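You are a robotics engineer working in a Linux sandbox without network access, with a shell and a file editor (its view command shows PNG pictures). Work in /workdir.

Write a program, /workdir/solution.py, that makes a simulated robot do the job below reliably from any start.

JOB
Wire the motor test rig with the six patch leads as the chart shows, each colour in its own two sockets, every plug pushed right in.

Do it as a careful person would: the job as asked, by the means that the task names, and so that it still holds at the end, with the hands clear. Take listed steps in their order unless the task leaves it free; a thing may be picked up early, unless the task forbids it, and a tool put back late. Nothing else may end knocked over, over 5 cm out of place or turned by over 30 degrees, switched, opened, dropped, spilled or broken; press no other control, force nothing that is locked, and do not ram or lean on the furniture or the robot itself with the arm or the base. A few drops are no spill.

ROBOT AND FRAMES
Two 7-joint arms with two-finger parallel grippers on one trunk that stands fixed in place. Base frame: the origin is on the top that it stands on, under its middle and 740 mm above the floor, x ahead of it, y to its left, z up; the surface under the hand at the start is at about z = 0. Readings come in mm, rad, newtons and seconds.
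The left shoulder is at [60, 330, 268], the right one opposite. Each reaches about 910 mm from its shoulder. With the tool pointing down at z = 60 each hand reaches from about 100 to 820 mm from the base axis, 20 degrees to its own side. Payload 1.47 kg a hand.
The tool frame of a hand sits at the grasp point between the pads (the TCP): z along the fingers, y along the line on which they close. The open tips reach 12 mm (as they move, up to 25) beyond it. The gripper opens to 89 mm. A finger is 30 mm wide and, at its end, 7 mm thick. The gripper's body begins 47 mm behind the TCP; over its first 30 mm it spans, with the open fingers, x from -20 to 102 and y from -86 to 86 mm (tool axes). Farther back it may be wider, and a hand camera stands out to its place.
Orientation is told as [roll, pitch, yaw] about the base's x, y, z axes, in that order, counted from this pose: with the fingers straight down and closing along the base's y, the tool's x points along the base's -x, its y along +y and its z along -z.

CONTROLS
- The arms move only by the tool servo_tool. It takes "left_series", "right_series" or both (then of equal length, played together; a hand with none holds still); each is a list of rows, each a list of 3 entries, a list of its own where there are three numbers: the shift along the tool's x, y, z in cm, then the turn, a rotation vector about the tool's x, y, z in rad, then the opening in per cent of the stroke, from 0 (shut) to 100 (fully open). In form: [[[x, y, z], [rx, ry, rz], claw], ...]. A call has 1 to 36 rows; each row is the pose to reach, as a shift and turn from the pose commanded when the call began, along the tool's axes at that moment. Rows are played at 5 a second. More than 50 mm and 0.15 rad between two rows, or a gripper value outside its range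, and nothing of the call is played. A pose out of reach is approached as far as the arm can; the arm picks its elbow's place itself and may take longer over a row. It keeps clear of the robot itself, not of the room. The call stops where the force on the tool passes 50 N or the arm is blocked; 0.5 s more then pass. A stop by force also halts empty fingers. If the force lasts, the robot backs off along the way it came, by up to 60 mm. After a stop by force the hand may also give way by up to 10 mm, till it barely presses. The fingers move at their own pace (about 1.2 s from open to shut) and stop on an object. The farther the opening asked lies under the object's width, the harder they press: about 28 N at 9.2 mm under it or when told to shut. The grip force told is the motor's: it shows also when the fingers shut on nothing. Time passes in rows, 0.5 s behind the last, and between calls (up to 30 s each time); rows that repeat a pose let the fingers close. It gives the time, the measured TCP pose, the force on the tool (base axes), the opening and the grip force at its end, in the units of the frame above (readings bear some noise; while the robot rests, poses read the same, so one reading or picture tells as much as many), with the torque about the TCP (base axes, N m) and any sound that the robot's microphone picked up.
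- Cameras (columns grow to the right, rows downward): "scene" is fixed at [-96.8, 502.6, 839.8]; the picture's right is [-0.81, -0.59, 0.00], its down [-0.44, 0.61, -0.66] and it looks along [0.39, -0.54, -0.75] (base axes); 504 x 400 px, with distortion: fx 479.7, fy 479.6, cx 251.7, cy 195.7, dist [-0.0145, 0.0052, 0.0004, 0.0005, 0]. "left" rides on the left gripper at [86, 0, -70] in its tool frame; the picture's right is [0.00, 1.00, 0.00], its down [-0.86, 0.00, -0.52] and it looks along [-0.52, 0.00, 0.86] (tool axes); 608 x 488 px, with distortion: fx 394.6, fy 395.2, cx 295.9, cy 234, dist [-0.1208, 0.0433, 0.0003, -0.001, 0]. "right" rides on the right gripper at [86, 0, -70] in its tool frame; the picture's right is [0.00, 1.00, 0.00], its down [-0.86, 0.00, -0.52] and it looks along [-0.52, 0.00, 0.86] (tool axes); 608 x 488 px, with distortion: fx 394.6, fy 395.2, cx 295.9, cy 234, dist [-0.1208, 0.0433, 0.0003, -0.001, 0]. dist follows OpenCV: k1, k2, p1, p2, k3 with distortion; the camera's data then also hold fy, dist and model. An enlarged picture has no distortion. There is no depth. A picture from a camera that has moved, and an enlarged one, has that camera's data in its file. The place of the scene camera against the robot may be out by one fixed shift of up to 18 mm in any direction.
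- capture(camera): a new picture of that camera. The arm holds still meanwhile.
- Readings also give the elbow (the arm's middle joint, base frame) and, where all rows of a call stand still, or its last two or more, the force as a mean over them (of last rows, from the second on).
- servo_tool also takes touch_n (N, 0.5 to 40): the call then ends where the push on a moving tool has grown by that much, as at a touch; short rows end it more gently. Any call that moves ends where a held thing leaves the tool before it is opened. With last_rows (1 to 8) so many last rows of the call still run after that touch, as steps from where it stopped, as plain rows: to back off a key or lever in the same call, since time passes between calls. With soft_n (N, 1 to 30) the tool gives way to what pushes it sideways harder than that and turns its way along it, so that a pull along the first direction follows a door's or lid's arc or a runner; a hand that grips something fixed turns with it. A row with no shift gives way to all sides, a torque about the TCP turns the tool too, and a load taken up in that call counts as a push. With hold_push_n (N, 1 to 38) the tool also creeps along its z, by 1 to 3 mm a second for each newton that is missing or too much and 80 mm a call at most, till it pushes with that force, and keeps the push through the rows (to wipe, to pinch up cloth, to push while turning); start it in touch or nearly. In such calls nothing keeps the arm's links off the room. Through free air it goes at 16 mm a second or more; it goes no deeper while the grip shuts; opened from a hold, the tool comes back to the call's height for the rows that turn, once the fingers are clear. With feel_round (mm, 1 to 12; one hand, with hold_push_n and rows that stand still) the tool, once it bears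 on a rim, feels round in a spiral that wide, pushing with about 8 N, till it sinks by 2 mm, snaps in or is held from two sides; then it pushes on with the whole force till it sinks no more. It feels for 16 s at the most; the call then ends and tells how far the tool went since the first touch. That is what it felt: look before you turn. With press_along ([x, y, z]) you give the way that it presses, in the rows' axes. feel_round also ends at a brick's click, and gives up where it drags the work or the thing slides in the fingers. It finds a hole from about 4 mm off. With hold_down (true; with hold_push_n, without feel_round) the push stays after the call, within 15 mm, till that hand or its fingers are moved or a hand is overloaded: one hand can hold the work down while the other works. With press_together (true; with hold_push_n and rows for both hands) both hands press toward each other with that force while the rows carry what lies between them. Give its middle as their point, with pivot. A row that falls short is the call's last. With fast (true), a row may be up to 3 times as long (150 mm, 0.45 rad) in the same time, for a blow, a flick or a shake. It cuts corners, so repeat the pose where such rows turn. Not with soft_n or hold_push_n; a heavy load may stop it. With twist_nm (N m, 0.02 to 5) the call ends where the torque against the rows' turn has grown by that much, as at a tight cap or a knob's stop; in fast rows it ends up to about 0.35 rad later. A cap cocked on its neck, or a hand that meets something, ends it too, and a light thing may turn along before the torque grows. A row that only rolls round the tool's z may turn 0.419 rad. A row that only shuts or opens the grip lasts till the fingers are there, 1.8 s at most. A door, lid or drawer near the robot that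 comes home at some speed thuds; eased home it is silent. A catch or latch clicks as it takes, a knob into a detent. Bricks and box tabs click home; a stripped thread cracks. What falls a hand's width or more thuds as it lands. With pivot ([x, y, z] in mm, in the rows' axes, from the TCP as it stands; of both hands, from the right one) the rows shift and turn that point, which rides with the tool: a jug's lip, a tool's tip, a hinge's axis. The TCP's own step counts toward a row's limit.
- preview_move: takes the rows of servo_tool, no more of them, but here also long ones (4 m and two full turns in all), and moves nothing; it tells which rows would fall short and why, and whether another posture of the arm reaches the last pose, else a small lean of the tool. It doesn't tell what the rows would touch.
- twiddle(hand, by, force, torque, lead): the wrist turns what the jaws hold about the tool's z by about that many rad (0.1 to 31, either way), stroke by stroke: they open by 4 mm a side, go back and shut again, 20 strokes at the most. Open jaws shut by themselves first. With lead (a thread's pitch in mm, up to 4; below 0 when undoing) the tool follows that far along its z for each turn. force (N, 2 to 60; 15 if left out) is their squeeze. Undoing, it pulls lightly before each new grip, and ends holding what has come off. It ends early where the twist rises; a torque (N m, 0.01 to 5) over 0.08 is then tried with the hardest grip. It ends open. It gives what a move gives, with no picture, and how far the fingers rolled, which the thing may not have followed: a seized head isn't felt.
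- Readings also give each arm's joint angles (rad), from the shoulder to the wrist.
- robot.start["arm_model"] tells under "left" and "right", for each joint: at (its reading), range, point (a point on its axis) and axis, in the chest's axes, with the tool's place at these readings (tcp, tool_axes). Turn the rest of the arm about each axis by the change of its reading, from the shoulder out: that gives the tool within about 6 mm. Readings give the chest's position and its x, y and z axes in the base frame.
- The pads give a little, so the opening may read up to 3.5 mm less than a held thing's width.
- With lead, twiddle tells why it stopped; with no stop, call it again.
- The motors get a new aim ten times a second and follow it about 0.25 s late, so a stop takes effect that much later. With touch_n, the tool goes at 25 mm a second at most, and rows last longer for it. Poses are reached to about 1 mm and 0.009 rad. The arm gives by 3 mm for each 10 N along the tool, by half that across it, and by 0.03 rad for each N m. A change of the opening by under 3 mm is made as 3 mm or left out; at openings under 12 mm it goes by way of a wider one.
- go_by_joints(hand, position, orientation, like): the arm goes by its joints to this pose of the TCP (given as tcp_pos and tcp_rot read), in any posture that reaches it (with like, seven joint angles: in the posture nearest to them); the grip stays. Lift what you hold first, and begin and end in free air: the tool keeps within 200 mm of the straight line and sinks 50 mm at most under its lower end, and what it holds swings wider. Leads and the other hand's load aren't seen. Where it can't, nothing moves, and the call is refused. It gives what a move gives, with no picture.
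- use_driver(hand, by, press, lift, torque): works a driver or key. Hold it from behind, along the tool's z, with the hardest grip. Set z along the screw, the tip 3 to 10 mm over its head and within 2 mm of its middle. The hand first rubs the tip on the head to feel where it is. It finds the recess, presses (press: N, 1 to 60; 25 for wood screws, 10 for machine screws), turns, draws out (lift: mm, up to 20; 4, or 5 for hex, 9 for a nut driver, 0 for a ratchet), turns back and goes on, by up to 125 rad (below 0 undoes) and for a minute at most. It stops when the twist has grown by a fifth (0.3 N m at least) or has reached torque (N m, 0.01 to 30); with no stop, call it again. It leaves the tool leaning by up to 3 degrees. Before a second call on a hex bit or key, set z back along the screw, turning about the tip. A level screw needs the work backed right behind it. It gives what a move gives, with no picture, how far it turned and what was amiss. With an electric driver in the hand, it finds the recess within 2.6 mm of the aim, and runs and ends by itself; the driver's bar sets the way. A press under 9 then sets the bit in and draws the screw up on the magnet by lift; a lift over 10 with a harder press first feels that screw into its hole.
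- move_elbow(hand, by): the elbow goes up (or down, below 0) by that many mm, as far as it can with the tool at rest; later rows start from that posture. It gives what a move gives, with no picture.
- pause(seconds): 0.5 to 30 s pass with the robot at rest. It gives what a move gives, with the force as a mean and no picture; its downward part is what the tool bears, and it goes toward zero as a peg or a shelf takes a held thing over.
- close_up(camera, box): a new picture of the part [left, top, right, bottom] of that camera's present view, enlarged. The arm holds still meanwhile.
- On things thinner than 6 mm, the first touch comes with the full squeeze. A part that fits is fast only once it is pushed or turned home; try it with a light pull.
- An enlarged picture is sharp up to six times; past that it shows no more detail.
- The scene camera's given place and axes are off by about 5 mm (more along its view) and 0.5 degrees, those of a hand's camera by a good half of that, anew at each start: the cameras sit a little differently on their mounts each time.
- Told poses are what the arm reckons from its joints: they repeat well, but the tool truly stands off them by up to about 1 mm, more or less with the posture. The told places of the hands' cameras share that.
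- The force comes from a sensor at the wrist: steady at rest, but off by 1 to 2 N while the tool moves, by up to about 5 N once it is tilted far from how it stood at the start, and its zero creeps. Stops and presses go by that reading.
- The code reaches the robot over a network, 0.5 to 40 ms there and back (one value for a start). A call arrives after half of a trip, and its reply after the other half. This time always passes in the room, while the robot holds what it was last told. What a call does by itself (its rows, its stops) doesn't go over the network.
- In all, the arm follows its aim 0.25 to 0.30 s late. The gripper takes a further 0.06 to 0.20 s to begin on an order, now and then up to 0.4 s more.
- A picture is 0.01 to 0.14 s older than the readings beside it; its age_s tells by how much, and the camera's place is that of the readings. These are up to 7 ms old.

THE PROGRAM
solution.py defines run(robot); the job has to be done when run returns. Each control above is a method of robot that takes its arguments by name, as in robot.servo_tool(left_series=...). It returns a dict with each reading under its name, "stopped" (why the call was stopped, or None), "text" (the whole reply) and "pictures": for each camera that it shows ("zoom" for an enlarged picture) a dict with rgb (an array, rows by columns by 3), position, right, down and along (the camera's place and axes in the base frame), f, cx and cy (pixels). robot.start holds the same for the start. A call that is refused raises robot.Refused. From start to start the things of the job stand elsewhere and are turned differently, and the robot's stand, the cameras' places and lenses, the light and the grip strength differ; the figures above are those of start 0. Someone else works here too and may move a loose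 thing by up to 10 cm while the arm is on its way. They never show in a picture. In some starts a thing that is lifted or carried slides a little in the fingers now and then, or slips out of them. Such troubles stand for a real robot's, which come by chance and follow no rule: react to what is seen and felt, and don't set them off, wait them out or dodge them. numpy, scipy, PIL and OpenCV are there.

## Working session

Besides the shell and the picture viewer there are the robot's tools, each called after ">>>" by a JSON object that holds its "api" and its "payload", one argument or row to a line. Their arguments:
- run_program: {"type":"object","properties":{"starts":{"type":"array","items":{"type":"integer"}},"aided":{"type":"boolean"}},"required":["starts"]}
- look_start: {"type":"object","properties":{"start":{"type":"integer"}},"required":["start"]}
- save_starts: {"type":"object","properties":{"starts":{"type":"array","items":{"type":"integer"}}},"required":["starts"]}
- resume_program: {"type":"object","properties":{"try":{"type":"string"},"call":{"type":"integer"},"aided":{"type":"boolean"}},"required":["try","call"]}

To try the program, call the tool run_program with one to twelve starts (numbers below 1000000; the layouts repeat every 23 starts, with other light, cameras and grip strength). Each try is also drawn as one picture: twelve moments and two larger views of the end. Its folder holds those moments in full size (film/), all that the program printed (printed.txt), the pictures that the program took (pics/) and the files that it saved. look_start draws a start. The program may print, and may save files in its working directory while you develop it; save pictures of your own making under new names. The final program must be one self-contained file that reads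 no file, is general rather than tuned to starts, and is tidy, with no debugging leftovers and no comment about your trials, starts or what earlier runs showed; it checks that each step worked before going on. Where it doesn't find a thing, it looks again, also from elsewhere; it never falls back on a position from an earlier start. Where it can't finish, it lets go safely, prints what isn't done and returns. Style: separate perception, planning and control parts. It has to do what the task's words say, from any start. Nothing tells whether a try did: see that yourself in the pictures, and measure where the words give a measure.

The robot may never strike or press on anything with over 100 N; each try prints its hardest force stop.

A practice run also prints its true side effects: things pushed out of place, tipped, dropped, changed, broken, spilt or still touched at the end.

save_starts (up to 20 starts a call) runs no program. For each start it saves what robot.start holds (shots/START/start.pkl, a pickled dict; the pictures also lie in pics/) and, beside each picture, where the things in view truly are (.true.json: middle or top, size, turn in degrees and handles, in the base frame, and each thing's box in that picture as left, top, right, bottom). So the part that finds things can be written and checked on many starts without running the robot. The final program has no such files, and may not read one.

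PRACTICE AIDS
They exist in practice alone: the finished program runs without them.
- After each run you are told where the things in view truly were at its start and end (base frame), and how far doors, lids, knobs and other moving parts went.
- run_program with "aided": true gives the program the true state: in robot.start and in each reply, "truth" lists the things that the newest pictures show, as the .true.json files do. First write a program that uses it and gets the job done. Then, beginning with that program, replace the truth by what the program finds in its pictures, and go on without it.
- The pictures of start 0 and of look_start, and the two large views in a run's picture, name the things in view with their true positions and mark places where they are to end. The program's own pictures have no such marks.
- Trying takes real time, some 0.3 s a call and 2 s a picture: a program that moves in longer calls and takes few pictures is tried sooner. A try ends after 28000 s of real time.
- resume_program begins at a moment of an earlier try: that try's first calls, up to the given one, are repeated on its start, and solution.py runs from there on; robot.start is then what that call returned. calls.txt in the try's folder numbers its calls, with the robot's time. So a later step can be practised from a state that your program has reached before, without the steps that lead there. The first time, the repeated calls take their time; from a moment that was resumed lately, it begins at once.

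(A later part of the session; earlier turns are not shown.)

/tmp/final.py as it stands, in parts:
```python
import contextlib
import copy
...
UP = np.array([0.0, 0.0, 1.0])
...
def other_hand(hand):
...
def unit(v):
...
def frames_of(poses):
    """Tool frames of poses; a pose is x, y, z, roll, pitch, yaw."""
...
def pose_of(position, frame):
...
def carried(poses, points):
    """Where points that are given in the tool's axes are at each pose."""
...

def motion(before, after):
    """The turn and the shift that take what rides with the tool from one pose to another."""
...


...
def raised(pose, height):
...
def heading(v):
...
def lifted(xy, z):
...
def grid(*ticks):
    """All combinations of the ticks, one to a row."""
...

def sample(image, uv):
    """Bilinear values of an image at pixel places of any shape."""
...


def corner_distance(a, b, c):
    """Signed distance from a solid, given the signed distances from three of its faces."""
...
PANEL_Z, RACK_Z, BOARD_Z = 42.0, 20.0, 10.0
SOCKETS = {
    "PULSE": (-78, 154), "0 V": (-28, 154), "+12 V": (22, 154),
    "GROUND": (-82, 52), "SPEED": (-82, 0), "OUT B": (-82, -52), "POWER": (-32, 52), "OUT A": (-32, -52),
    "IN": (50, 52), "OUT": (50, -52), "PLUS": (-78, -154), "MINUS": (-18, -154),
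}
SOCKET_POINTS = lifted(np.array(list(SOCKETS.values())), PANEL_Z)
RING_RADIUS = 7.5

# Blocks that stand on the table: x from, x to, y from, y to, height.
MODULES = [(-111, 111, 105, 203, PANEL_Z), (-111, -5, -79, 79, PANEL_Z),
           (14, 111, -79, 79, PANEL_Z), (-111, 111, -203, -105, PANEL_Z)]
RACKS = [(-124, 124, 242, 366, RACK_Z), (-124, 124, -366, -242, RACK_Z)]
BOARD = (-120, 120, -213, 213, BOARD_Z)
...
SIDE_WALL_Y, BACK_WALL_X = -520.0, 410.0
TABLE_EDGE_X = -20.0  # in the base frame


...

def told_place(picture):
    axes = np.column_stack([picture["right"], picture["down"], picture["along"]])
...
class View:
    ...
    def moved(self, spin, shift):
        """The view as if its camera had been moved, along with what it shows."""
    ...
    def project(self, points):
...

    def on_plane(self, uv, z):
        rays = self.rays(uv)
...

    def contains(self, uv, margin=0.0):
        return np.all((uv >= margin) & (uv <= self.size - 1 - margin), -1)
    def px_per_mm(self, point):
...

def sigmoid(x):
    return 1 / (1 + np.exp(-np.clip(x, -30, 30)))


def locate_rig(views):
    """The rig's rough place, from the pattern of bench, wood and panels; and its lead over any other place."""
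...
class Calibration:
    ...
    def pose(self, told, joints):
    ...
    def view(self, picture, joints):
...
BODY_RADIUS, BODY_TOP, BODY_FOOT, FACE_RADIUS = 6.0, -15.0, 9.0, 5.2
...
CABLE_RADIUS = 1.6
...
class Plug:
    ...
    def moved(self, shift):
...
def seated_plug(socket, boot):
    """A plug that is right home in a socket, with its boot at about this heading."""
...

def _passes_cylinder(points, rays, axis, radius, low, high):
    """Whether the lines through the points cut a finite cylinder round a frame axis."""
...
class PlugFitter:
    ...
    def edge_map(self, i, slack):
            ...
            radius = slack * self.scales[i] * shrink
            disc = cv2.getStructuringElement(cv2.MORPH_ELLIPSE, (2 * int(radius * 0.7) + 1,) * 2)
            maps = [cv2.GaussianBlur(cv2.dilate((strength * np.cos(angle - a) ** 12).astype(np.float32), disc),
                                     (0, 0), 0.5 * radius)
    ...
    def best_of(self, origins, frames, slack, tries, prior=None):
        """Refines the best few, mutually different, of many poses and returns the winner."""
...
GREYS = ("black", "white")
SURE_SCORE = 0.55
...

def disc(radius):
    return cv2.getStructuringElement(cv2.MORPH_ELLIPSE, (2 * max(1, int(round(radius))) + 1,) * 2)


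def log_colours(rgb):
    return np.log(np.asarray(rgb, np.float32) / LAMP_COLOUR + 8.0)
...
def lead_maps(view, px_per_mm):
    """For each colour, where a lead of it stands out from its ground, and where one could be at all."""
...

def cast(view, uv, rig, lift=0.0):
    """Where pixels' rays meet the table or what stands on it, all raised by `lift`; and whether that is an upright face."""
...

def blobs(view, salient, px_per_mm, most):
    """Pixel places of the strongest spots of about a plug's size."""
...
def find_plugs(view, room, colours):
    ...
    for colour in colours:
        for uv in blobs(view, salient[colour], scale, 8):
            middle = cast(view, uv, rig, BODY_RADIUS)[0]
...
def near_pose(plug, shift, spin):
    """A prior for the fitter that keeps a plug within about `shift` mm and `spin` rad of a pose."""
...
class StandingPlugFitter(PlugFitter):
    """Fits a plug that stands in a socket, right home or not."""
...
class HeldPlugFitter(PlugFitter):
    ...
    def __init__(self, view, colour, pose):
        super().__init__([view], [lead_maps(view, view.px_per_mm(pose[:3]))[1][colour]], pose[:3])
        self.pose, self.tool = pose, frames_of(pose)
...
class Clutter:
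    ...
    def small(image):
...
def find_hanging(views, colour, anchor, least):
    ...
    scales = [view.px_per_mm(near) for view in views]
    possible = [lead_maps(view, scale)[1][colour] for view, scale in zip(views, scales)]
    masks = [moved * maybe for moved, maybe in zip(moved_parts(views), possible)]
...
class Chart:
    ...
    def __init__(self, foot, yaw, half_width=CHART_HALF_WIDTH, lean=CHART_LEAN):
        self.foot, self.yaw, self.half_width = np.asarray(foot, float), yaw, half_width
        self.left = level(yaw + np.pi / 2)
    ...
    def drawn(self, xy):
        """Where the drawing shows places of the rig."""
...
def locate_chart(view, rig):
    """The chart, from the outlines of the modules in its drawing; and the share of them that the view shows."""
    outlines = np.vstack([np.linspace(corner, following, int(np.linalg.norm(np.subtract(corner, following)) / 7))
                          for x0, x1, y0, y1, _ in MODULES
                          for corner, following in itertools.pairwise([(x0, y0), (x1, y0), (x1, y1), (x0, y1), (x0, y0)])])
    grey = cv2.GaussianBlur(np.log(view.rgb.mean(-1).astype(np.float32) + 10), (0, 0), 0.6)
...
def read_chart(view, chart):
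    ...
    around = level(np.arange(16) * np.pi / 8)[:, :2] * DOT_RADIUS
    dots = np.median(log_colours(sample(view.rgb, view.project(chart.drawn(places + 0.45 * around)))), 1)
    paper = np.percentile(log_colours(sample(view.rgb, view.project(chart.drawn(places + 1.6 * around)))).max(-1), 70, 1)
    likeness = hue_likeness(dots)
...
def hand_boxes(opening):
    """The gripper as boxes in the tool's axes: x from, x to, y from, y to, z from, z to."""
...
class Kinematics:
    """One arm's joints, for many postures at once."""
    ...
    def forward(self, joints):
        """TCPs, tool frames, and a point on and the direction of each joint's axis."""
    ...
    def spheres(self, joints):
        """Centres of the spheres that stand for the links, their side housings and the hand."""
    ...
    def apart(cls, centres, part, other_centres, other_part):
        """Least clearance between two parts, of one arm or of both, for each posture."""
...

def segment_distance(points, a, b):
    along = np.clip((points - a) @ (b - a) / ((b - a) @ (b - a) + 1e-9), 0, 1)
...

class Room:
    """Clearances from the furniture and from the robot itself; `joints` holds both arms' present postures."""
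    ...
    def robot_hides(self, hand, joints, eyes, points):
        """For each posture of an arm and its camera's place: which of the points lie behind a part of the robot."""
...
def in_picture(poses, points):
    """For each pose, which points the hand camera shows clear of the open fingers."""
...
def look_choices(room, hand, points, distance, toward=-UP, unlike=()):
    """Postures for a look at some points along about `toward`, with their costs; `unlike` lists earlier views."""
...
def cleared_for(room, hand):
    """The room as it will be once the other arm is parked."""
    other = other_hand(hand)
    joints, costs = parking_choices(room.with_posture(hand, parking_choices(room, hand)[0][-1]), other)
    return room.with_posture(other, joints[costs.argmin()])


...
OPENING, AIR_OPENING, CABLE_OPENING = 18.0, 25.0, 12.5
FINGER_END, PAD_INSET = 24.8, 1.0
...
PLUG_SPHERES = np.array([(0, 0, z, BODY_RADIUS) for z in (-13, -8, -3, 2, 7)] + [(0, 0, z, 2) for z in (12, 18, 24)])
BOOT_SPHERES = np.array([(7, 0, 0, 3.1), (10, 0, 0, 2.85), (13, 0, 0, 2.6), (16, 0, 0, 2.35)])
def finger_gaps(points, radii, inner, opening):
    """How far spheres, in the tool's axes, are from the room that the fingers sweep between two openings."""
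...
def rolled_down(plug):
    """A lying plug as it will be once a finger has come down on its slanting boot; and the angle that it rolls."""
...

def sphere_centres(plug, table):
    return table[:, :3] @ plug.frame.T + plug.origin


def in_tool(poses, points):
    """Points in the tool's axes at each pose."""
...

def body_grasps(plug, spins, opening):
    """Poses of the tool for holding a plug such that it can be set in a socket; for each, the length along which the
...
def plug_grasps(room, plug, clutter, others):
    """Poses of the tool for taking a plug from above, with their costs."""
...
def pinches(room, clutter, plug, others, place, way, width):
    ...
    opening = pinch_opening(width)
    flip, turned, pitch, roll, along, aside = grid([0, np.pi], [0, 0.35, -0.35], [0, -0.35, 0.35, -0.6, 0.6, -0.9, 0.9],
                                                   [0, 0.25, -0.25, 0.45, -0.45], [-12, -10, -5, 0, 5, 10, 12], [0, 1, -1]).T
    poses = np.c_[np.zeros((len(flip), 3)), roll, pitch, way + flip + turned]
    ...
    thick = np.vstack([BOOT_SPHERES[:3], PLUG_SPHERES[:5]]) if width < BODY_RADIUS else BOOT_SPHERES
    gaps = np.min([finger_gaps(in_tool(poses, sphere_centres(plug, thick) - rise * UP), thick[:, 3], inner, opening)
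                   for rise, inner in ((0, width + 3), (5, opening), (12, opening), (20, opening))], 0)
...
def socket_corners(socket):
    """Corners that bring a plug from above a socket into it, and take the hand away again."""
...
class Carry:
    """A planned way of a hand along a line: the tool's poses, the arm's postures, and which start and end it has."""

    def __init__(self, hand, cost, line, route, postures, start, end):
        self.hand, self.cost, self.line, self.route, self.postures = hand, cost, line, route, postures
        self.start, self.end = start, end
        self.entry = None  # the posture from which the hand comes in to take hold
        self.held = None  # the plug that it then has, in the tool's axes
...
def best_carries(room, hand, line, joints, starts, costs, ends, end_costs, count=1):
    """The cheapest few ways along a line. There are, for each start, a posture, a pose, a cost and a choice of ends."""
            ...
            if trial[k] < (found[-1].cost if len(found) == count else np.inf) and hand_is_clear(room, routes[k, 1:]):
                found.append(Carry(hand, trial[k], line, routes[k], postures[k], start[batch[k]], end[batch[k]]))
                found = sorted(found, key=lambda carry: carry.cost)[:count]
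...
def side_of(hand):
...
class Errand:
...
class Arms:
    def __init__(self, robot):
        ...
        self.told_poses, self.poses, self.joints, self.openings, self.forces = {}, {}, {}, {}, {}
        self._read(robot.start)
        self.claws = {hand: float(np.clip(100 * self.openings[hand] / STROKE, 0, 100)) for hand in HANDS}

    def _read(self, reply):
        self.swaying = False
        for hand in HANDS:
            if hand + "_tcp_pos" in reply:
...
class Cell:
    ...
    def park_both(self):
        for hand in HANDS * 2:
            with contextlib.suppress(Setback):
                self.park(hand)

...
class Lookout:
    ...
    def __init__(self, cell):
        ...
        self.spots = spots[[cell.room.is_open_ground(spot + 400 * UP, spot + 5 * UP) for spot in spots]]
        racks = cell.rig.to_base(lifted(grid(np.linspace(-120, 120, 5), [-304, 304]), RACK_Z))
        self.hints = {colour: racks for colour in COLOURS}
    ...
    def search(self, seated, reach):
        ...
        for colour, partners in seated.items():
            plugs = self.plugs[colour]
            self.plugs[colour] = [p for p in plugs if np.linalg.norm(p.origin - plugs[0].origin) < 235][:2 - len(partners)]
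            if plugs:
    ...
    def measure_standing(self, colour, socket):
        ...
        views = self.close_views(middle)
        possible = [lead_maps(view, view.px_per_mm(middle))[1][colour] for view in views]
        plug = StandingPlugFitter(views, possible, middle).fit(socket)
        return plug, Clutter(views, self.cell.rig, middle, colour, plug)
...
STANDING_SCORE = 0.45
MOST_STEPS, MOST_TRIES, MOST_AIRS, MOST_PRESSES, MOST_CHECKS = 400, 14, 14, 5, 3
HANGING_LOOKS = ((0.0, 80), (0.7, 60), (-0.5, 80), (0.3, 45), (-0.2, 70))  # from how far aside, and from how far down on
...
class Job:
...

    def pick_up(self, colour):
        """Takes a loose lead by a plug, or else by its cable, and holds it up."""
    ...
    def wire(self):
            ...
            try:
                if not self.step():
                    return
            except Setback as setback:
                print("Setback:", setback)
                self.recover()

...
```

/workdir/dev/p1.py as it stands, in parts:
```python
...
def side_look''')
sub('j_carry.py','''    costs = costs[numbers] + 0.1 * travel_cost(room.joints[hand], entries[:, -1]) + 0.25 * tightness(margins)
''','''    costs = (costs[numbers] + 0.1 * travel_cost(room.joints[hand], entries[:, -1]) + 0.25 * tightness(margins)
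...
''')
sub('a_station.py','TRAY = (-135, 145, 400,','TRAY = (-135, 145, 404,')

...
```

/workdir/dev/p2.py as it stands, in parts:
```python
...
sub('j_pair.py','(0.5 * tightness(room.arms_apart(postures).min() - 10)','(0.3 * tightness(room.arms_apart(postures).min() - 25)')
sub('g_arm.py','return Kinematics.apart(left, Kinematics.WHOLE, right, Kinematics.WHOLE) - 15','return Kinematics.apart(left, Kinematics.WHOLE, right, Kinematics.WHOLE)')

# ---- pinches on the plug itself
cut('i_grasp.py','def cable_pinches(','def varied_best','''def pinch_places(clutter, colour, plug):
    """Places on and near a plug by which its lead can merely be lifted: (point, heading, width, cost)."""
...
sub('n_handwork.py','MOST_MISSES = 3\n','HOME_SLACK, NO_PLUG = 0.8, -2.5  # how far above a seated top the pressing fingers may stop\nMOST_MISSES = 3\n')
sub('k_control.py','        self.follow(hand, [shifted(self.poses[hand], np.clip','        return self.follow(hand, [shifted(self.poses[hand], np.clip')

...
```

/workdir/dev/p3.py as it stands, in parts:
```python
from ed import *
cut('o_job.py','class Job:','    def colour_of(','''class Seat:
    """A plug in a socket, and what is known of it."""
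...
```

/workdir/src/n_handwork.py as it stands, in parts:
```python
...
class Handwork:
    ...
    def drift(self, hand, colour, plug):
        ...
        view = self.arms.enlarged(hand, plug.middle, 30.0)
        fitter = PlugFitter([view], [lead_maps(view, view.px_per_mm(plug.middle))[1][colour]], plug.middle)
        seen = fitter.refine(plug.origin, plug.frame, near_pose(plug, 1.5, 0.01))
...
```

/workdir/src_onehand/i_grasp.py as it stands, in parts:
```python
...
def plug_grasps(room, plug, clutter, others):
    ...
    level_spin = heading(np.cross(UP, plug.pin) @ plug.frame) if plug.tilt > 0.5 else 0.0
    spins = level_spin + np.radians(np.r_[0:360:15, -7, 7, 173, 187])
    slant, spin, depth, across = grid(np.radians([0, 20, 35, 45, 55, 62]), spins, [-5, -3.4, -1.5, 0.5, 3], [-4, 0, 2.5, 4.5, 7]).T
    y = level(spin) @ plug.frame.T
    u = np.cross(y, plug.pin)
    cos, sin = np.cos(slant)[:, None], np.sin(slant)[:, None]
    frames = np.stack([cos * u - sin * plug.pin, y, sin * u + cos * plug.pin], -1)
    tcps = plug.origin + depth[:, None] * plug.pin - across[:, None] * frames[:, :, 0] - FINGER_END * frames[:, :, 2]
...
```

```bash
cd /workdir/dev; cat > e1.py <<'EOF'
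from ed import *
sub('a_station.py','RING_RADIUS = 7.5\n','')
sub('a_station.py','TABLE_EDGE_X = -20.0  # in the base frame\n','')
cut('b_view.py','    def on_plane','    def contains')
sub('j_carry.py','line, route, postures, start, end):','line, route, postures, start):')
sub('j_carry.py','        self.start, self.end = start, end\n','        self.start = start\n')
sub('j_carry.py','postures[k], start[batch[k]], end[batch[k]]))','postures[k], start[batch[k]]))')
sub('j_carry.py',"and which start and end it has.","and which start it has.")
sub('f_chart.py','self.foot, self.yaw, self.half_width = np.asarray(foot, float), yaw, half_width','self.foot, self.half_width = np.asarray(foot, float), half_width')
sub('e_leads.py','def blobs(view, salient,','def blobs(salient,'); sub('e_leads.py','blobs(view, salient[colour]','blobs(salient[colour]')
# small helpers go where they belong
cut('c_rig.py','def sigmoid','def locate_rig')
cut('e_leads.py','def disc(radius)','def log_colours')
s=open('/workdir/src/a_head.py').read(); i=s.index('def sample('); j=s.index('def corner_distance'); sample=s[i:j]
cut('a_head.py','def sample(','def corner_distance')
s=open('/workdir/src/g_arm.py').read(); i=s.index('def segment_distance'); j=s.index('class Room'); seg=s[i:j]
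cut('g_arm.py','def segment_distance','class Room')
sub('a_head.py','def corner_distance','def sigmoid(x):\n    return 1 / (1 + np.exp(-np.clip(x, -30, 30)))\n\n\n'+seg+'def corner_distance')
s=open('/workdir/src/i_grasp.py').read(); i=s.index('def in_tool'); j=s.index('def body_grasps'); it=s[i:j]
cut('i_grasp.py','def in_tool','def body_grasps'); sub('a_head.py','def motion(',it+'def motion(')
sub('b_view.py','def told_place',sample+'''def disc(radius):
    return cv2.getStructuringElement(cv2.MORPH_ELLIPSE, (2 * max(1, int(round(radius))) + 1,) * 2)


def told_place''')
sub('d_plug.py','            disc = cv2.getS','            kernel = cv2.getS'); sub('d_plug.py','astype(np.float32), disc),','astype(np.float32), kernel),')
sub('d_plug.py','_passes_cylinder','passes_cylinder',0); sub('e_tangle.py','_passes_cylinder','passes_cylinder',0)
sub('a_head.py','import contextlib','''"""Wires the motor test rig with its six patch leads, as the chart behind it shows.

The cameras find the rig, calibrate the arms by its sockets and read the chart. Then, lead by lead, one hand lifts a
lead by one end and the other takes the plug that hangs below; each sets its plug in its socket, and the shut fingers
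press it home. Every step is checked by sight or feel, and the next one is chosen by what was found.

The parts are: geometry, the workstation's model, perception, planning, control, and the job. Units are mm, rad and N.
"""
import contextlib''')
sub('k_control.py','''        self._read(robot.start)
''','''        self.clock = 0.0
        self._read(robot.start)
''')
sub('k_control.py','''        self.swaying = False
''','''        self.swaying, self.clock = False, reply.get("clock", self.clock)
''')
sub('o_job.py','''MOST_STEPS, MOST_TRIES''','''PATIENCE = 6000.0  # seconds
TROUBLES = (Setback, ValueError, LookupError)  # the last two come of a picture or a plan that makes no sense
MOST_STEPS, MOST_TRIES''')
sub('o_job.py','''                if not self.step():
                    return
            except Setback as setback:
                print("Setback:", setback)''','''                if self.arms.clock > PATIENCE or not self.step():
                    return
            except TROUBLES as trouble:
                debug("trouble", traceback.format_exc()[-600:] if not isinstance(trouble, Setback) else "")
                print("Setback:", trouble)''')
sub('o_job.py','''        except Setback as setback:
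            print("Setback:", setback)
    return None''','''        except TROUBLES as trouble:
            print("Setback:", trouble)
    return None''')
sub('o_job.py','''        with contextlib.suppress(Setback):
            if self.work.holds:''','''        with contextlib.suppress(*TROUBLES):
            if self.work.holds:''')
EOF
python3 e1.py; rm e1.py; python3 final.py /tmp/final.py; cd ../src; awk 'length>120 && !/^ *debug\(/ {print FILENAME":"FNR":"$0}' *.py
```

```text
unused: ['run']
attrs never read: []
unused in telling {'points'}
unused in __init__ {'bend'}
3240 lines; over 120: 55 over 130: 5 max 138
d_plug.py:169:        return np.mean([sample(image, view.project(points)).mean(1) for view, image in zip(self.views, self.possible)], 0)
d_plug.py:191:        step = np.linalg.norm(sample(self.channels[i], places + half) - sample(self.channels[i], places - half), axis=-1)
d_plug.py:240:        return [Plug(*values, slides) for values in zip(origins, frames, matched / (whole + 10 * len(slides)), evidence)]
e_leads.py:48:    """Where pixels' rays meet the table or what stands on it, all raised by `lift`; and whether that is an upright face."""
e_leads.py:160:        plugs = [seated_plug(socket + proud * UP, boot) for proud, boot in grid(range(0, 14, 2), np.arange(36) * np.pi / 18)]
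e_leads.py:200:        across, along, swing = grid(np.arange(-10.5, 11, 1.5), np.arange(-6, 13, 2), np.radians(np.arange(-35, 36, 5))).T
e_tangle.py:72:    masks = {c: ndimage.binary_opening((small(maps[c]) > 0.5) & (plain if c in GREYS else bench), disc(1)) for c in colours}
e_zhang.py:23:    The views are of a camera that stood still while the lead was moved, each placed as if it were the other way round."""
e_zhang.py:60:    """Another lead that has been lifted along with the one whose plug hangs there: its colour and points of it, or None."""
f_chart.py:41:                          for corner, following in itertools.pairwise([(x0, y0), (x1, y0), (x1, y1), (x0, y1), (x0, y0)])])
f_chart.py:75:    paper = np.percentile(log_colours(sample(view.rgb, view.project(chart.drawn(places + 1.6 * around)))).max(-1), 70, 1)
g_arm.py:75:            change = (rates @ np.linalg.solve(rates.swapaxes(1, 2) @ rates + 1e-3 * np.eye(6), error[..., None]))[..., 0]
g_arm.py:190:            arm.apart(centres, arm.HAND, centres, arm.FOREARM), arm.apart(centres, arm.WHOLE, beside, arm.SHOULDER) - 62,
h_moves.py:95:    options = [look_choices(room, hand, [plug.tip, plug.tip - 10 * plug.pin], distance, unit(side * closing - 0.45 * UP))
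i_grasp.py:19:    gaps = [corner_distance(x - x1, np.maximum(inner / 2 - y, y - y1), z - z1) for _, x1, _, y1, _, z1 in hand_boxes(opening)[:2]]
i_grasp.py:53:    faces = np.vstack([grid(np.linspace(-15, 15, 16), ys, [FINGER_END]), grid([-15, 15], ys, FINGER_END - np.arange(2, 16, 2)),
i_grasp.py:84:    poses = pose_of(plug.origin + depth[:, None] * plug.pin - across[:, None] * frames[:, :, 0] - FINGER_END * frames[:, :, 2], frames)
i_grasp.py:88:    boot_gap = finger_gaps(in_tool(poses, sphere_centres(plug, BOOT_SPHERES)), BOOT_SPHERES[:, 3], 2 * BODY_RADIUS, opening)
i_grasp.py:97:    poses, contact, boot_gap, costs = body_grasps(plug, level_spin + np.radians(np.r_[0:360:15, -7, 7, 173, 187]), OPENING)
i_grasp.py:98:    boot_way, body_way = (np.min([finger_gaps(in_tool(poses, sphere_centres(plug, table) - rise * UP), table[:, 3], OPENING, OPENING)
i_grasp.py:100:    costs += (np.maximum(12 - contact, 0) / 3.5) ** 2 + 0.15 * np.maximum(1.0 - boot_gap, 0) + 0.2 * np.maximum(3.0 - body_way, 0)
i_grasp.py:130:    places = [(plug.boot_end + 2 * plug.boot, heading(plug.boot), 2 * CABLE_RADIUS, 4.0 + 3.0 * (plug.score < SURE_SCORE))]
i_grasp.py:159:                                                   [0, 0.25, -0.25, 0.45, -0.45], [-12, -10, -5, 0, 5, 10, 12], [0, 1, -1]).T
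j_carry.py:43:    """How much farther ahead a point would have to be for an upright hand to have room there, clear of the shoulders."""
j_carry.py:80:    return [(place, 0, 1, 0), (aloft(place), 0.3, 0, 0), (lifted(landing, CARRY_Z), 1, 0, 0), (landing + 205 * UP, 1, 0, 0),
j_carry.py:161:    return best_carries(room, hand, line, room.joints[hand][None], pose[None], np.zeros(1), ends[None], end_costs[None], count)
j_pair.py:34:    """A lead's two sockets, by the hand that serves each, and how well its cable would lie for any two boot headings."""
j_pair.py:42:        empty = np.array([rig.sockets[name][:2] for name in SOCKETS if name not in seated and name not in names]).reshape(-1, 2)
j_pair.py:75:    """The best way for a hand to take a plug at one of the poses and hold the lead up, such that it can go on to its socket."""
j_pair.py:77:    line = Line(peel_corners(plug.origin, far_end) + [(top_place(hand), 0.6, 0, 0)] + socket_corners(errand.sockets[hand]))
j_pair.py:134:    ends, far_ends = carried(routes, held.boot_end[None])[..., 0, :], carried(far_routes, far_held.boot_end[None])[..., 0, :]
j_pair.py:135:    needed = np.linalg.norm(ends - far_ends, axis=-1) + winding(routes, held, far_ends) + winding(far_routes, far_held, ends)
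j_pair.py:170:        awkward = (np.maximum(np.abs(stretch - 470) - 150, 0) / 40 + np.maximum(70 - room.furniture_distance(wrists), 0) / 10
j_pair.py:179:        for catch in takings(cleared_for(room, hand), hand, poses[kept], totals[kept], line, ends[grasp], end_costs[grasp],
j_pair.py:252:    away = heading(plug.origin - room.kinematics[other_hand(hand)].forward(room.joints[other_hand(hand)][None])[2][0, 4])
j_pair.py:254:    for bearing, rise in itertools.product((away, side_of(hand) * np.pi / 2, away + 0.6, away - 0.6), (0.0, 70.0, 110.0)):
j_pair.py:268:    place = lifted(passenger[np.linalg.norm((offsets + depth * UP) * [1, 1, 4], axis=1).argmin()], plug.middle[2] - depth)
k_control.py:44:                series[hand + "_series"] = [[shift.tolist(), spin.tolist(), self.claws[hand]] for shift, spin in zip(shifts, turns)]
m_lookout.py:35:                and not any(c == colour and np.linalg.norm((place - plug.middle)[:2]) < 10 for c, place in self.phantoms)]
m_lookout.py:62:            shown = in_picture(pose, self.spots)[0] & ~self.cell.room.robot_hides(hand, arms.joints[hand][None], eye[None], self.spots)[0]
m_lookout.py:74:            self.plugs[colour] = [p for p in plugs if np.linalg.norm(p.origin - plugs[0].origin) < 235][:2 - len(partners)]
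m_lookout.py:123:        cell.go_to_best(hand, *look_choices(cell.room, hand, near + grid([-40, 40], [-40, 40], [-45, 45]), 310.0, toward))
n_handwork.py:12:LODGING_FORCES = (7.0, 9.0, 11.0, 12.0, 12.0)  # enough for the pin's spring to catch, so that the cable can't lift it out
n_handwork.py:94:        if self.lower(hand, raised(pose, 5.0), 8.0, 5.0) > 3 or self.lower(hand, raised(pose, -0.6), 3.5, 1.0) > allowed:
n_handwork.py:107:            fitter = PlugFitter(views, [lead_maps(view, view.px_per_mm(plug.middle))[1][colour] for view in views], plug.middle)
n_handwork.py:109:            seen = fitter.best_of(origins, np.tile(plug.frame, (len(origins), 1, 1)), 1.5, 3, near_pose(plug, 2.0, 0.04))
n_handwork.py:242:        """Sets down whatever the hand holds, and lifts it clear with the fingers wide enough to keep hold of nothing."""
o_job.py:10:HANGING_LOOKS = ((0.0, 80), (0.7, 60), (-0.5, 80), (0.3, 45), (-0.2, 70))  # from how far aside, and from how far down on
o_job.py:28:        self.carry, self.top, self.plug, self.hold, self.opening, self.on_cable = carry, top, plug, hold, opening, on_cable
o_job.py:96:                costs = costs + 3.0 * np.exp(-(apart / 9) ** 2) * (frames_of(poses)[:, :, 1] @ frames_of(pose)[:, 1]) ** 4
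o_job.py:106:        carry = self.best_hand(plug.origin, lambda room, hand: plan_lift(room, hand, self.errand, rolled, poses, costs, far_end))
o_job.py:144:        for rough in sorted(seen, key=lambda p: plug_grasps(self.cell.room, rolled_down(p)[0], None, [])[1].min(initial=5.0)):
o_job.py:213:        racks = [self.cell.rig.to_base([[35 + x, y, RACK_Z], [35 - x, y, RACK_Z]]) for y in (304, -304) for x in (60, -60)]
o_job.py:269:        cost, descent = fit and plan_descent(self.cell.room, self.arms.poses, helds, self.errand, surer) or (np.inf, None)
o_job.py:296:        finish = hold.misses < MOST_MISSES and plan_finish(self.cell.room, hand, self.arms.poses[hand], hold.plug, self.errand, partner)
```

```bash
cd /workdir/dev; cat > e1.py <<'EOF'
from ed import *
R=[
('d_plug.py','''        return np.mean([sample(image, view.project(points)).mean(1) for view, image in zip(self.views, self.possible)], 0)''',
'''        shown = [sample(image, view.project(points)).mean(1) for view, image in zip(self.views, self.possible)]
        return np.mean(shown, 0)'''),
('d_plug.py','''        step = np.linalg.norm(sample(self.channels[i], places + half) - sample(self.channels[i], places - half), axis=-1)''',
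'''        outside, inside = sample(self.channels[i], places + half), sample(self.channels[i], places - half)
        step = np.linalg.norm(outside - inside, axis=-1)'''),
('d_plug.py','''        return [Plug(*values, slides) for values in zip(origins, frames, matched / (whole + 10 * len(slides)), evidence)]''',
'''        scores = matched / (whole + 10 * len(slides))
        return [Plug(*values, slides) for values in zip(origins, frames, scores, evidence)]'''),
('e_leads.py','''"""Where pixels' rays meet the table or what stands on it, all raised by `lift`; and whether that is an upright face."""''',
'''"""Where pixels' rays meet the table or what stands on it, raised by `lift`; and whether on an upright face."""'''),
('e_leads.py','''        plugs = [seated_plug(socket + proud * UP, boot) for proud, boot in grid(range(0, 14, 2), np.arange(36) * np.pi / 18)]''',
'''        plugs = [seated_plug(socket + proud * UP, boot)
                 for proud, boot in grid(range(0, 14, 2), np.arange(36) * np.pi / 18)]'''),
('e_leads.py','''        across, along, swing = grid(np.arange(-10.5, 11, 1.5), np.arange(-6, 13, 2), np.radians(np.arange(-35, 36, 5))).T''',
'''        across, along, swing = grid(np.arange(-10.5, 11, 1.5), range(-6, 13, 2), np.radians(range(-35, 36, 5))).T'''),
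('e_leads.py','''def cast(view,''','''def colour_maps(views, colour, near):
    """For each view, where a lead of one colour could be that is about as far away as `near`."""
    return [lead_maps(view, view.px_per_mm(near))[1][colour] for view in views]


def cast(view,'''),
('e_leads.py','''[lead_maps(view, view.px_per_mm(pose[:3]))[1][colour]]''','''colour_maps([view], colour, pose[:3])'''),
('e_zhang.py','''    possible = [lead_maps(view, scale)[1][colour] for view, scale in zip(views, scales)]''','''    possible = colour_maps(views, colour, near)'''),
('m_lookout.py','''        possible = [lead_maps(view, view.px_per_mm(middle))[1][colour] for view in views]
        plug = StandingPlugFitter(views, possible, middle)''','''        plug = StandingPlugFitter(views, colour_maps(views, colour, middle), middle)'''),
('n_handwork.py','''[lead_maps(view, view.px_per_mm(plug.middle))[1][colour] for view in views]''','''colour_maps(views, colour, plug.middle)'''),
('n_handwork.py','''[lead_maps(view, view.px_per_mm(plug.middle))[1][colour]]''','''colour_maps([view], colour, plug.middle)'''),
('e_tangle.py','''    masks = {c: ndimage.binary_opening((small(maps[c]) > 0.5) & (plain if c in GREYS else bench), disc(1)) for c in colours}''',
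'''    masks = {c: ndimage.binary_opening((small(maps[c]) > 0.5) & (plain if c in GREYS else bench), disc(1))
             for c in colours}'''),
('e_zhang.py','''    The views are of a camera that stood still while the lead was moved, each placed as if it were the other way round."""''',
'''    The camera stood still while the lead was moved; each view is placed as if it had been the other way round."""'''),
('e_zhang.py','''"""Another lead that has been lifted along with the one whose plug hangs there: its colour and points of it, or None."""''',
'''"""Another lead that has been lifted along with the hanging plug's: its colour and points of it, or None."""'''),
('f_chart.py','''    outlines = np.vstack([np.linspace(corner, following, int(np.linalg.norm(np.subtract(corner, following)) / 7))
                          for x0, x1, y0, y1, _ in MODULES
                          for corner, following in itertools.pairwise([(x0, y0), (x1, y0), (x1, y1), (x0, y1), (x0, y0)])])''',
'''    outlines = np.vstack([np.linspace(a, b, int(np.linalg.norm(np.subtract(a, b)) / 7))
                          for x0, x1, y0, y1, _ in MODULES
                          for a, b in itertools.pairwise([(x0, y0), (x1, y0), (x1, y1), (x0, y1), (x0, y0)])])'''),
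('f_chart.py','''    dots = np.median(log_colours(sample(view.rgb, view.project(chart.drawn(places + 0.45 * around)))), 1)
    paper = np.percentile(log_colours(sample(view.rgb, view.project(chart.drawn(places + 1.6 * around)))).max(-1), 70, 1)''',
'''    inside, outside = (log_colours(sample(view.rgb, view.project(chart.drawn(places + size * around))))
                       for size in (0.45, 1.6))
    dots, paper = np.median(inside, 1), np.percentile(outside.max(-1), 70, 1)'''),
('g_arm.py','''            change = (rates @ np.linalg.solve(rates.swapaxes(1, 2) @ rates + 1e-3 * np.eye(6), error[..., None]))[..., 0]''',
'''            damped = rates.swapaxes(1, 2) @ rates + 1e-3 * np.eye(6)
            change = (rates @ np.linalg.solve(damped, error[..., None]))[..., 0]'''),
('g_arm.py','''arm.FOREARM), arm.apart(centres, arm.WHOLE, beside, arm.SHOULDER) - 62,''','''arm.FOREARM),
            arm.apart(centres, arm.WHOLE, beside, arm.SHOULDER) - 62,'''),
('h_moves.py','''    options = [look_choices(room, hand, [plug.tip, plug.tip - 10 * plug.pin], distance, unit(side * closing - 0.45 * UP))''',
'''    points = [plug.tip, plug.tip - 10 * plug.pin]
    options = [look_choices(room, hand, points, distance, unit(side * closing - 0.45 * UP))'''),
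('i_grasp.py','''z - z1) for _, x1, _, y1, _, z1 in hand_boxes(opening)[:2]]''','''z - z1)
            for _, x1, _, y1, _, z1 in hand_boxes(opening)[:2]]'''),
('i_grasp.py','''[FINGER_END]), grid([-15, 15], ys,''','''[FINGER_END]),
                       grid([-15, 15], ys,'''),
('i_grasp.py','''    poses = pose_of(plug.origin + depth[:, None] * plug.pin - across[:, None] * frames[:, :, 0] - FINGER_END * frames[:, :, 2], frames)''',
'''    finger_ends = plug.origin + depth[:, None] * plug.pin - across[:, None] * frames[:, :, 0]
    poses = pose_of(finger_ends - FINGER_END * frames[:, :, 2], frames)'''),
('i_grasp.py','''    boot_gap = finger_gaps(in_tool(poses, sphere_centres(plug, BOOT_SPHERES)), BOOT_SPHERES[:, 3], 2 * BODY_RADIUS, opening)''',
'''    boot_gap = sphere_gaps(poses, plug, BOOT_SPHERES, 2 * BODY_RADIUS, opening)'''),
('i_grasp.py','''def sphere_centres(plug, table):
    return table[:, :3] @ plug.frame.T + plug.origin
''','''def sphere_gaps(poses, plug, spheres, inner, opening):
    """For each pose, how far some spheres of a plug are from the room that the fingers sweep between two openings."""
    return finger_gaps(in_tool(poses, spheres[:, :3] @ plug.frame.T + plug.origin), spheres[:, 3], inner, opening)
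'''),
('i_grasp.py','''    poses, contact, boot_gap, costs = body_grasps(plug, level_spin + np.radians(np.r_[0:360:15, -7, 7, 173, 187]), OPENING)
    boot_way, body_way = (np.min([finger_gaps(in_tool(poses, sphere_centres(plug, table) - rise * UP), table[:, 3], OPENING, OPENING)
                                  for rise in range(3, 34, 5)], 0) for table in (BOOT_SPHERES, PLUG_SPHERES))
    costs += (np.maximum(12 - contact, 0) / 3.5) ** 2 + 0.15 * np.maximum(1.0 - boot_gap, 0) + 0.2 * np.maximum(3.0 - body_way, 0)''',
'''    spins = level_spin + np.radians(np.r_[0:360:15, -7, 7, 173, 187])
    poses, contact, boot_gap, costs = body_grasps(plug, spins, OPENING)
    boot_way, body_way = (np.min([sphere_gaps(poses, plug.moved(-rise * UP), spheres, OPENING, OPENING)
                                  for rise in range(3, 34, 5)], 0) for spheres in (BOOT_SPHERES, PLUG_SPHERES))
    costs += ((np.maximum(12 - contact, 0) / 3.5) ** 2 + 0.15 * np.maximum(1.0 - boot_gap, 0)
              + 0.2 * np.maximum(3.0 - body_way, 0))'''),
('i_grasp.py','''finger_gaps(in_tool(poses, sphere_centres(plug, thick) - rise * UP), thick[:, 3], inner, opening)''','''sphere_gaps(poses, plug.moved(-rise * UP), thick, inner, opening)'''),
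('i_grasp.py','''    places = [(plug.boot_end + 2 * plug.boot, heading(plug.boot), 2 * CABLE_RADIUS, 4.0 + 3.0 * (plug.score < SURE_SCORE))]''',
'''    doubt = 3.0 * (plug.score < SURE_SCORE)
    places = [(plug.boot_end + 2 * plug.boot, heading(plug.boot), 2 * CABLE_RADIUS, 4.0 + doubt)]'''),
('i_grasp.py','''grid([0, np.pi], [0, 0.35, -0.35], [0, -0.35, 0.35, -0.6, 0.6, -0.9, 0.9],
                                                   [0, 0.25, -0.25, 0.45, -0.45], [-12, -10, -5, 0, 5, 10, 12], [0, 1, -1]).T''',
'''grid(
        [0, np.pi], [0, 0.35, -0.35], [0, -0.35, 0.35, -0.6, 0.6, -0.9, 0.9], [0, 0.25, -0.25, 0.45, -0.45],
        [-12, -10, -5, 0, 5, 10, 12], [0, 1, -1]).T'''),
('j_carry.py','''"""How much farther ahead a point would have to be for an upright hand to have room there, clear of the shoulders."""''',
'''"""How much farther ahead a point would have to be for an upright hand there to be clear of the shoulders."""'''),
('j_carry.py','''1, 0, 0), (landing + 205 * UP, 1, 0, 0),
            (lifted(landing + 0.4 * (goal - landing), landing[2] + 130), 1, 0, 0), (goal + 45 * UP, 1, 0, 0)]''','''1, 0, 0),
            (landing + 205 * UP, 1, 0, 0), (lifted(landing + 0.4 * (goal - landing), landing[2] + 130), 1, 0, 0),
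            (goal + 45 * UP, 1, 0, 0)]'''),
('j_carry.py','''    return best_carries(room, hand, line, room.joints[hand][None], pose[None], np.zeros(1), ends[None], end_costs[None], count)''',
'''    joints = room.joints[hand][None]
    return best_carries(room, hand, line, joints, pose[None], np.zeros(1), ends[None], end_costs[None], count)'''),
('j_pair.py','''"""A lead's two sockets, by the hand that serves each, and how well its cable would lie for any two boot headings."""''',
'''"""A lead's two sockets, by the hand that serves each, and how well its cable lies for any two boot headings."""'''),
('j_pair.py','''        empty = np.array([rig.sockets[name][:2] for name in SOCKETS if name not in seated and name not in names]).reshape(-1, 2)''',
'''        empty = np.reshape([rig.sockets[name][:2] for name in SOCKETS if name not in (*seated, *names)], (-1, 2))'''),
('j_pair.py','''"""The best way for a hand to take a plug at one of the poses and hold the lead up, such that it can go on to its socket."""''',
'''"""The best way for a hand to take a plug at one of the poses, hold the lead up, and go on to its socket."""'''),
('j_pair.py','''[(top_place(hand), 0.6, 0, 0)] + socket_corners(errand.sockets[hand]))''','''[(top_place(hand), 0.6, 0, 0)]
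                + socket_corners(errand.sockets[hand]))'''),
('j_pair.py','''    ends, far_ends = carried(routes, held.boot_end[None])[..., 0, :], carried(far_routes, far_held.boot_end[None])[..., 0, :]
    needed = np.linalg.norm(ends - far_ends, axis=-1) + winding(routes, held, far_ends) + winding(far_routes, far_held, ends)''',
'''    ends = carried(routes, held.boot_end[None])[..., 0, :]
    far_ends = carried(far_routes, far_held.boot_end[None])[..., 0, :]
    needed = (np.linalg.norm(ends - far_ends, axis=-1) + winding(routes, held, far_ends)
              + winding(far_routes, far_held, ends))'''),
('j_pair.py','''150, 0) / 40 + np.maximum(70 - room''','''150, 0) / 40
                   + np.maximum(70 - room'''),
('j_pair.py','''line, ends[grasp], end_costs[grasp],
                             drawn_back, 30):''','''line, ends[grasp],
                             end_costs[grasp], drawn_back, 30):'''),
('j_pair.py','''    away = heading(plug.origin - room.kinematics[other_hand(hand)].forward(room.joints[other_hand(hand)][None])[2][0, 4])
    options = []
    for bearing, rise in itertools.product((away, side_of(hand) * np.pi / 2, away + 0.6, away - 0.6), (0.0, 70.0, 110.0)):''',
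'''    other = other_hand(hand)
    away = heading(plug.origin - room.kinematics[other].spheres(room.joints[other][None])[0, Kinematics.WRIST])
    options = []
    for bearing, rise in grid([away, side_of(hand) * np.pi / 2, away + 0.6, away - 0.6], [0, 70, 110]):'''),
('j_pair.py','''    place = lifted(passenger[np.linalg.norm((offsets + depth * UP) * [1, 1, 4], axis=1).argmin()], plug.middle[2] - depth)''',
'''    nearest = passenger[np.linalg.norm((offsets + depth * UP) * [1, 1, 4], axis=1).argmin()]
    place = lifted(nearest, plug.middle[2] - depth)'''),
('k_control.py','''self.claws[hand]] for shift, spin in zip(shifts, turns)]''','''self.claws[hand]]
                                            for shift, spin in zip(shifts, turns)]'''),
('m_lookout.py','''not any(c == colour and np.linalg.norm((place - plug.middle)[:2]) < 10 for c, place in self.phantoms)]''',
'''not any(c == colour and np.linalg.norm((at - plug.middle)[:2]) < 10 for c, at in self.phantoms)]'''),
('m_lookout.py','''            shown = in_picture(pose, self.spots)[0] & ~self.cell.room.robot_hides(hand, arms.joints[hand][None], eye[None], self.spots)[0]''',
'''            hidden = self.cell.room.robot_hides(hand, arms.joints[hand][None], eye[None], self.spots)[0]
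            shown = in_picture(pose, self.spots)[0] & ~hidden'''),
('m_lookout.py','''            plugs = self.plugs[colour]
            self.plugs[colour] = [p for p in plugs if np.linalg.norm(p.origin - plugs[0].origin) < 235][:2 - len(partners)]''',
'''            plugs = [p for p in self.plugs[colour] if np.linalg.norm(p.origin - self.plugs[colour][0].origin) < 235]
            self.plugs[colour] = plugs[:2 - len(partners)]'''),
('m_lookout.py','''        cell.go_to_best(hand, *look_choices(cell.room, hand, near + grid([-40, 40], [-40, 40], [-45, 45]), 310.0, toward))''',
'''        corners = near + grid([-40, 40], [-40, 40], [-45, 45])
        cell.go_to_best(hand, *look_choices(cell.room, hand, corners, 310.0, toward))'''),
('n_handwork.py','''  # enough for the pin's spring to catch, so that the cable can't lift it out''','''  # enough for the pin's spring to hold against the cable'''),
('n_handwork.py','''        if self.lower(hand, raised(pose, 5.0), 8.0, 5.0) > 3 or self.lower(hand, raised(pose, -0.6), 3.5, 1.0) > allowed:''',
'''        if (self.lower(hand, raised(pose, 5.0), 8.0, 5.0) > 3
                or self.lower(hand, raised(pose, -0.6), 3.5, 1.0) > allowed):'''),
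('n_handwork.py','''            seen = fitter.best_of(origins, np.tile(plug.frame, (len(origins), 1, 1)), 1.5, 3, near_pose(plug, 2.0, 0.04))''',
'''            frames = np.tile(plug.frame, (len(origins), 1, 1))
            seen = fitter.best_of(origins, frames, 1.5, 3, near_pose(plug, 2.0, 0.04))'''),
('n_handwork.py','''"""Sets down whatever the hand holds, and lifts it clear with the fingers wide enough to keep hold of nothing."""''',
'''"""Sets down whatever the hand holds, and lifts it clear with the fingers too wide to keep hold of it."""'''),
('o_job.py','''  # from how far aside, and from how far down on''','''  # how far aside, and the least depth'''),
('o_job.py','''        self.carry, self.top, self.plug, self.hold, self.opening, self.on_cable = carry, top, plug, hold, opening, on_cable
        self.cost = carry.cost''','''        self.carry, self.top, self.cost = carry, top, carry.cost
        self.plug, self.hold, self.opening, self.on_cable = plug, hold, opening, on_cable'''),
('o_job.py','''                costs = costs + 3.0 * np.exp(-(apart / 9) ** 2) * (frames_of(poses)[:, :, 1] @ frames_of(pose)[:, 1]) ** 4''',
'''                aligned = frames_of(poses)[:, :, 1] @ frames_of(pose)[:, 1]
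                costs = costs + 3.0 * np.exp(-(apart / 9) ** 2) * aligned ** 4'''),
('o_job.py','''        carry = self.best_hand(plug.origin, lambda room, hand: plan_lift''','''        carry = self.best_hand(plug.origin,
                               lambda room, hand: plan_lift'''),
('o_job.py','''        for rough in sorted(seen, key=lambda p: plug_grasps(self.cell.room, rolled_down(p)[0], None, [])[1].min(initial=5.0)):''',
'''        for rough in sorted(seen, key=self.awkwardness):'''),
('o_job.py','''    def pick_up(self, colour):''','''    def awkwardness(self, plug):
        return plug_grasps(self.cell.room, rolled_down(plug)[0], None, [])[1].min(initial=5.0)

    def pick_up(self, colour):'''),
('o_job.py','''[35 - x, y, RACK_Z]]) for y in (304, -304) for x in (60, -60)]''','''[35 - x, y, RACK_Z]])
                 for y in (RACK_Y, -RACK_Y) for x in (60, -60)]'''),
('m_lookout.py','[-304, 304]','[-RACK_Y, RACK_Y]'),
('a_station.py','''RACKS = [(-124, 124, 242, 366, RACK_Z), (-124, 124, -366, -242, RACK_Z)]''','''RACK_Y = 304
RACKS = [(-124, 124, y - 62, y + 62, RACK_Z) for y in (RACK_Y, -RACK_Y)]'''),
('o_job.py','''        cost, descent = fit and plan_descent(self.cell.room, self.arms.poses, helds, self.errand, surer) or (np.inf, None)''',
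'''        plan = fit and plan_descent(self.cell.room, self.arms.poses, helds, self.errand, surer)
        cost, descent = plan or (np.inf, None)'''),
('o_job.py','''        finish = hold.misses < MOST_MISSES and plan_finish(self.cell.room, hand, self.arms.poses[hand], hold.plug, self.errand, partner)
        if not finish:''','''        finish = plan_finish(self.cell.room, hand, self.arms.poses[hand], hold.plug, self.errand, partner)
        if finish is None or hold.misses >= MOST_MISSES:'''),
]
for f,a,b in R: sub(f,a,b)
EOF
python3 e1.py; rm e1.py; python3 final.py /tmp/final.py; cd ../src; awk 'length>120 && !/^ *debug\(/ {print FILENAME":"FNR":"$0}' *.py; grep -n '#' /tmp/final.py | grep -v '# ====' | cut -c1-130
```

```text
unused: ['run']
attrs never read: []
unused in telling {'points'}
unused in __init__ {'bend'}
3282 lines; over 120: 0 over 130: 0 max 120
23:# Geometry helpers
152:# The workstation, in the rig's own frame (origin on the table under the rig's middle)
163:# Blocks that stand on the table: x from, x to, y from, y to, height.
203:# Perception: pictures
271:# Perception: the rig's place, and what the arms and their cameras are off by
405:# Perception: the pose of a plug, from its outline
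409:# A plug's frame sits where the boot meets the axis: x along the boot, z along the pin.
674:# Perception: finding the leads
883:# Perception: what lies round a plug, and which lead lies on which
966:# Perception: the plug at the lower end of a hanging lead
1035:# Perception: the chart, a scale drawing of the rig with a dot of a lead's colour on each socket
1119:# Planning: the arms' kinematics and the room round them
1256:        self.lead = None  # the room taken by a lead that hangs from a hand: two ends and a radius
1257:        self.refused = {hand: [] for hand in HANDS}  # postures that the robot wouldn't go to
1336:# Planning: moves through free air, and where to look from
1450:# Planning: how to take hold of a plug or a cable
1454:# A plug is held by the upper half of its body, with the fingers slanting by up to 62 degrees to the pin.
1455:# So one that lies flat can be picked up and then stood in a socket without a change of grip.
1650:# Planning: the way of one hand with what it holds
1756:        self.entry = None  # the posture from which the hand comes in to take hold
1757:        self.held = None  # the plug that it then has, in the tool's axes
1876:# Planning: two hands on one lead
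1880:# One hand lifts a lead by one end, the other takes the plug that then hangs below, and together they bring both
1881:# plugs to their sockets. So no plug ever has to be picked up from among the modules.
2160:# Control: the robot's tools, with the latest readings
2164:YIELDING = np.array([0.4, 0.4, 0.36])  # mm for each newton
2295:# Control: getting about the workstation and looking at things
2425:# Control: looking for the plugs, and measuring them
2563:# Control: taking, setting in and pressing home
2568:HOME_SLACK, NO_PLUG = 0.8, -2.5  # how far above a seated top the pressing fingers may stop
2572:LODGING_FORCES = (7.0, 9.0, 11.0, 12.0, 12.0)  # enough for the pin's spring to hold against the cable
2812:# The job
2816:PATIENCE = 6000.0  # seconds
2817:TROUBLES = (Setback, ValueError, LookupError)  # the last two come of a picture or a plan that makes no sense
2819:HANGING_LOOKS = ((0.0, 80), (0.7, 60), (-0.5, 80), (0.3, 45), (-0.2, 70))  # how far aside, and the least depth
2830:        self.checks_left = MOST_CHECKS  # none once it has been found home since a lead was last moved
2848:        self.errand, self.airs = None, 0  # the lead in the hands, and how many steps have been taken with it
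2850:        self.tried_grasps = {colour: [] for colour in COLOURS}  # (plug, pose) since a plug of that colour last went in
2851:        self.faults = {name: [] for name in SOCKETS}  # the boot headings with which a plug didn't go home
2852:        self.undoing = []  # the sockets whose plugs are to come out and be laid down
2867:    # ---- picking a lead up
2997:    # ---- with a lead in the hands
3146:    # ---- with the plugs in their sockets
3205:    # ---- step by step
```

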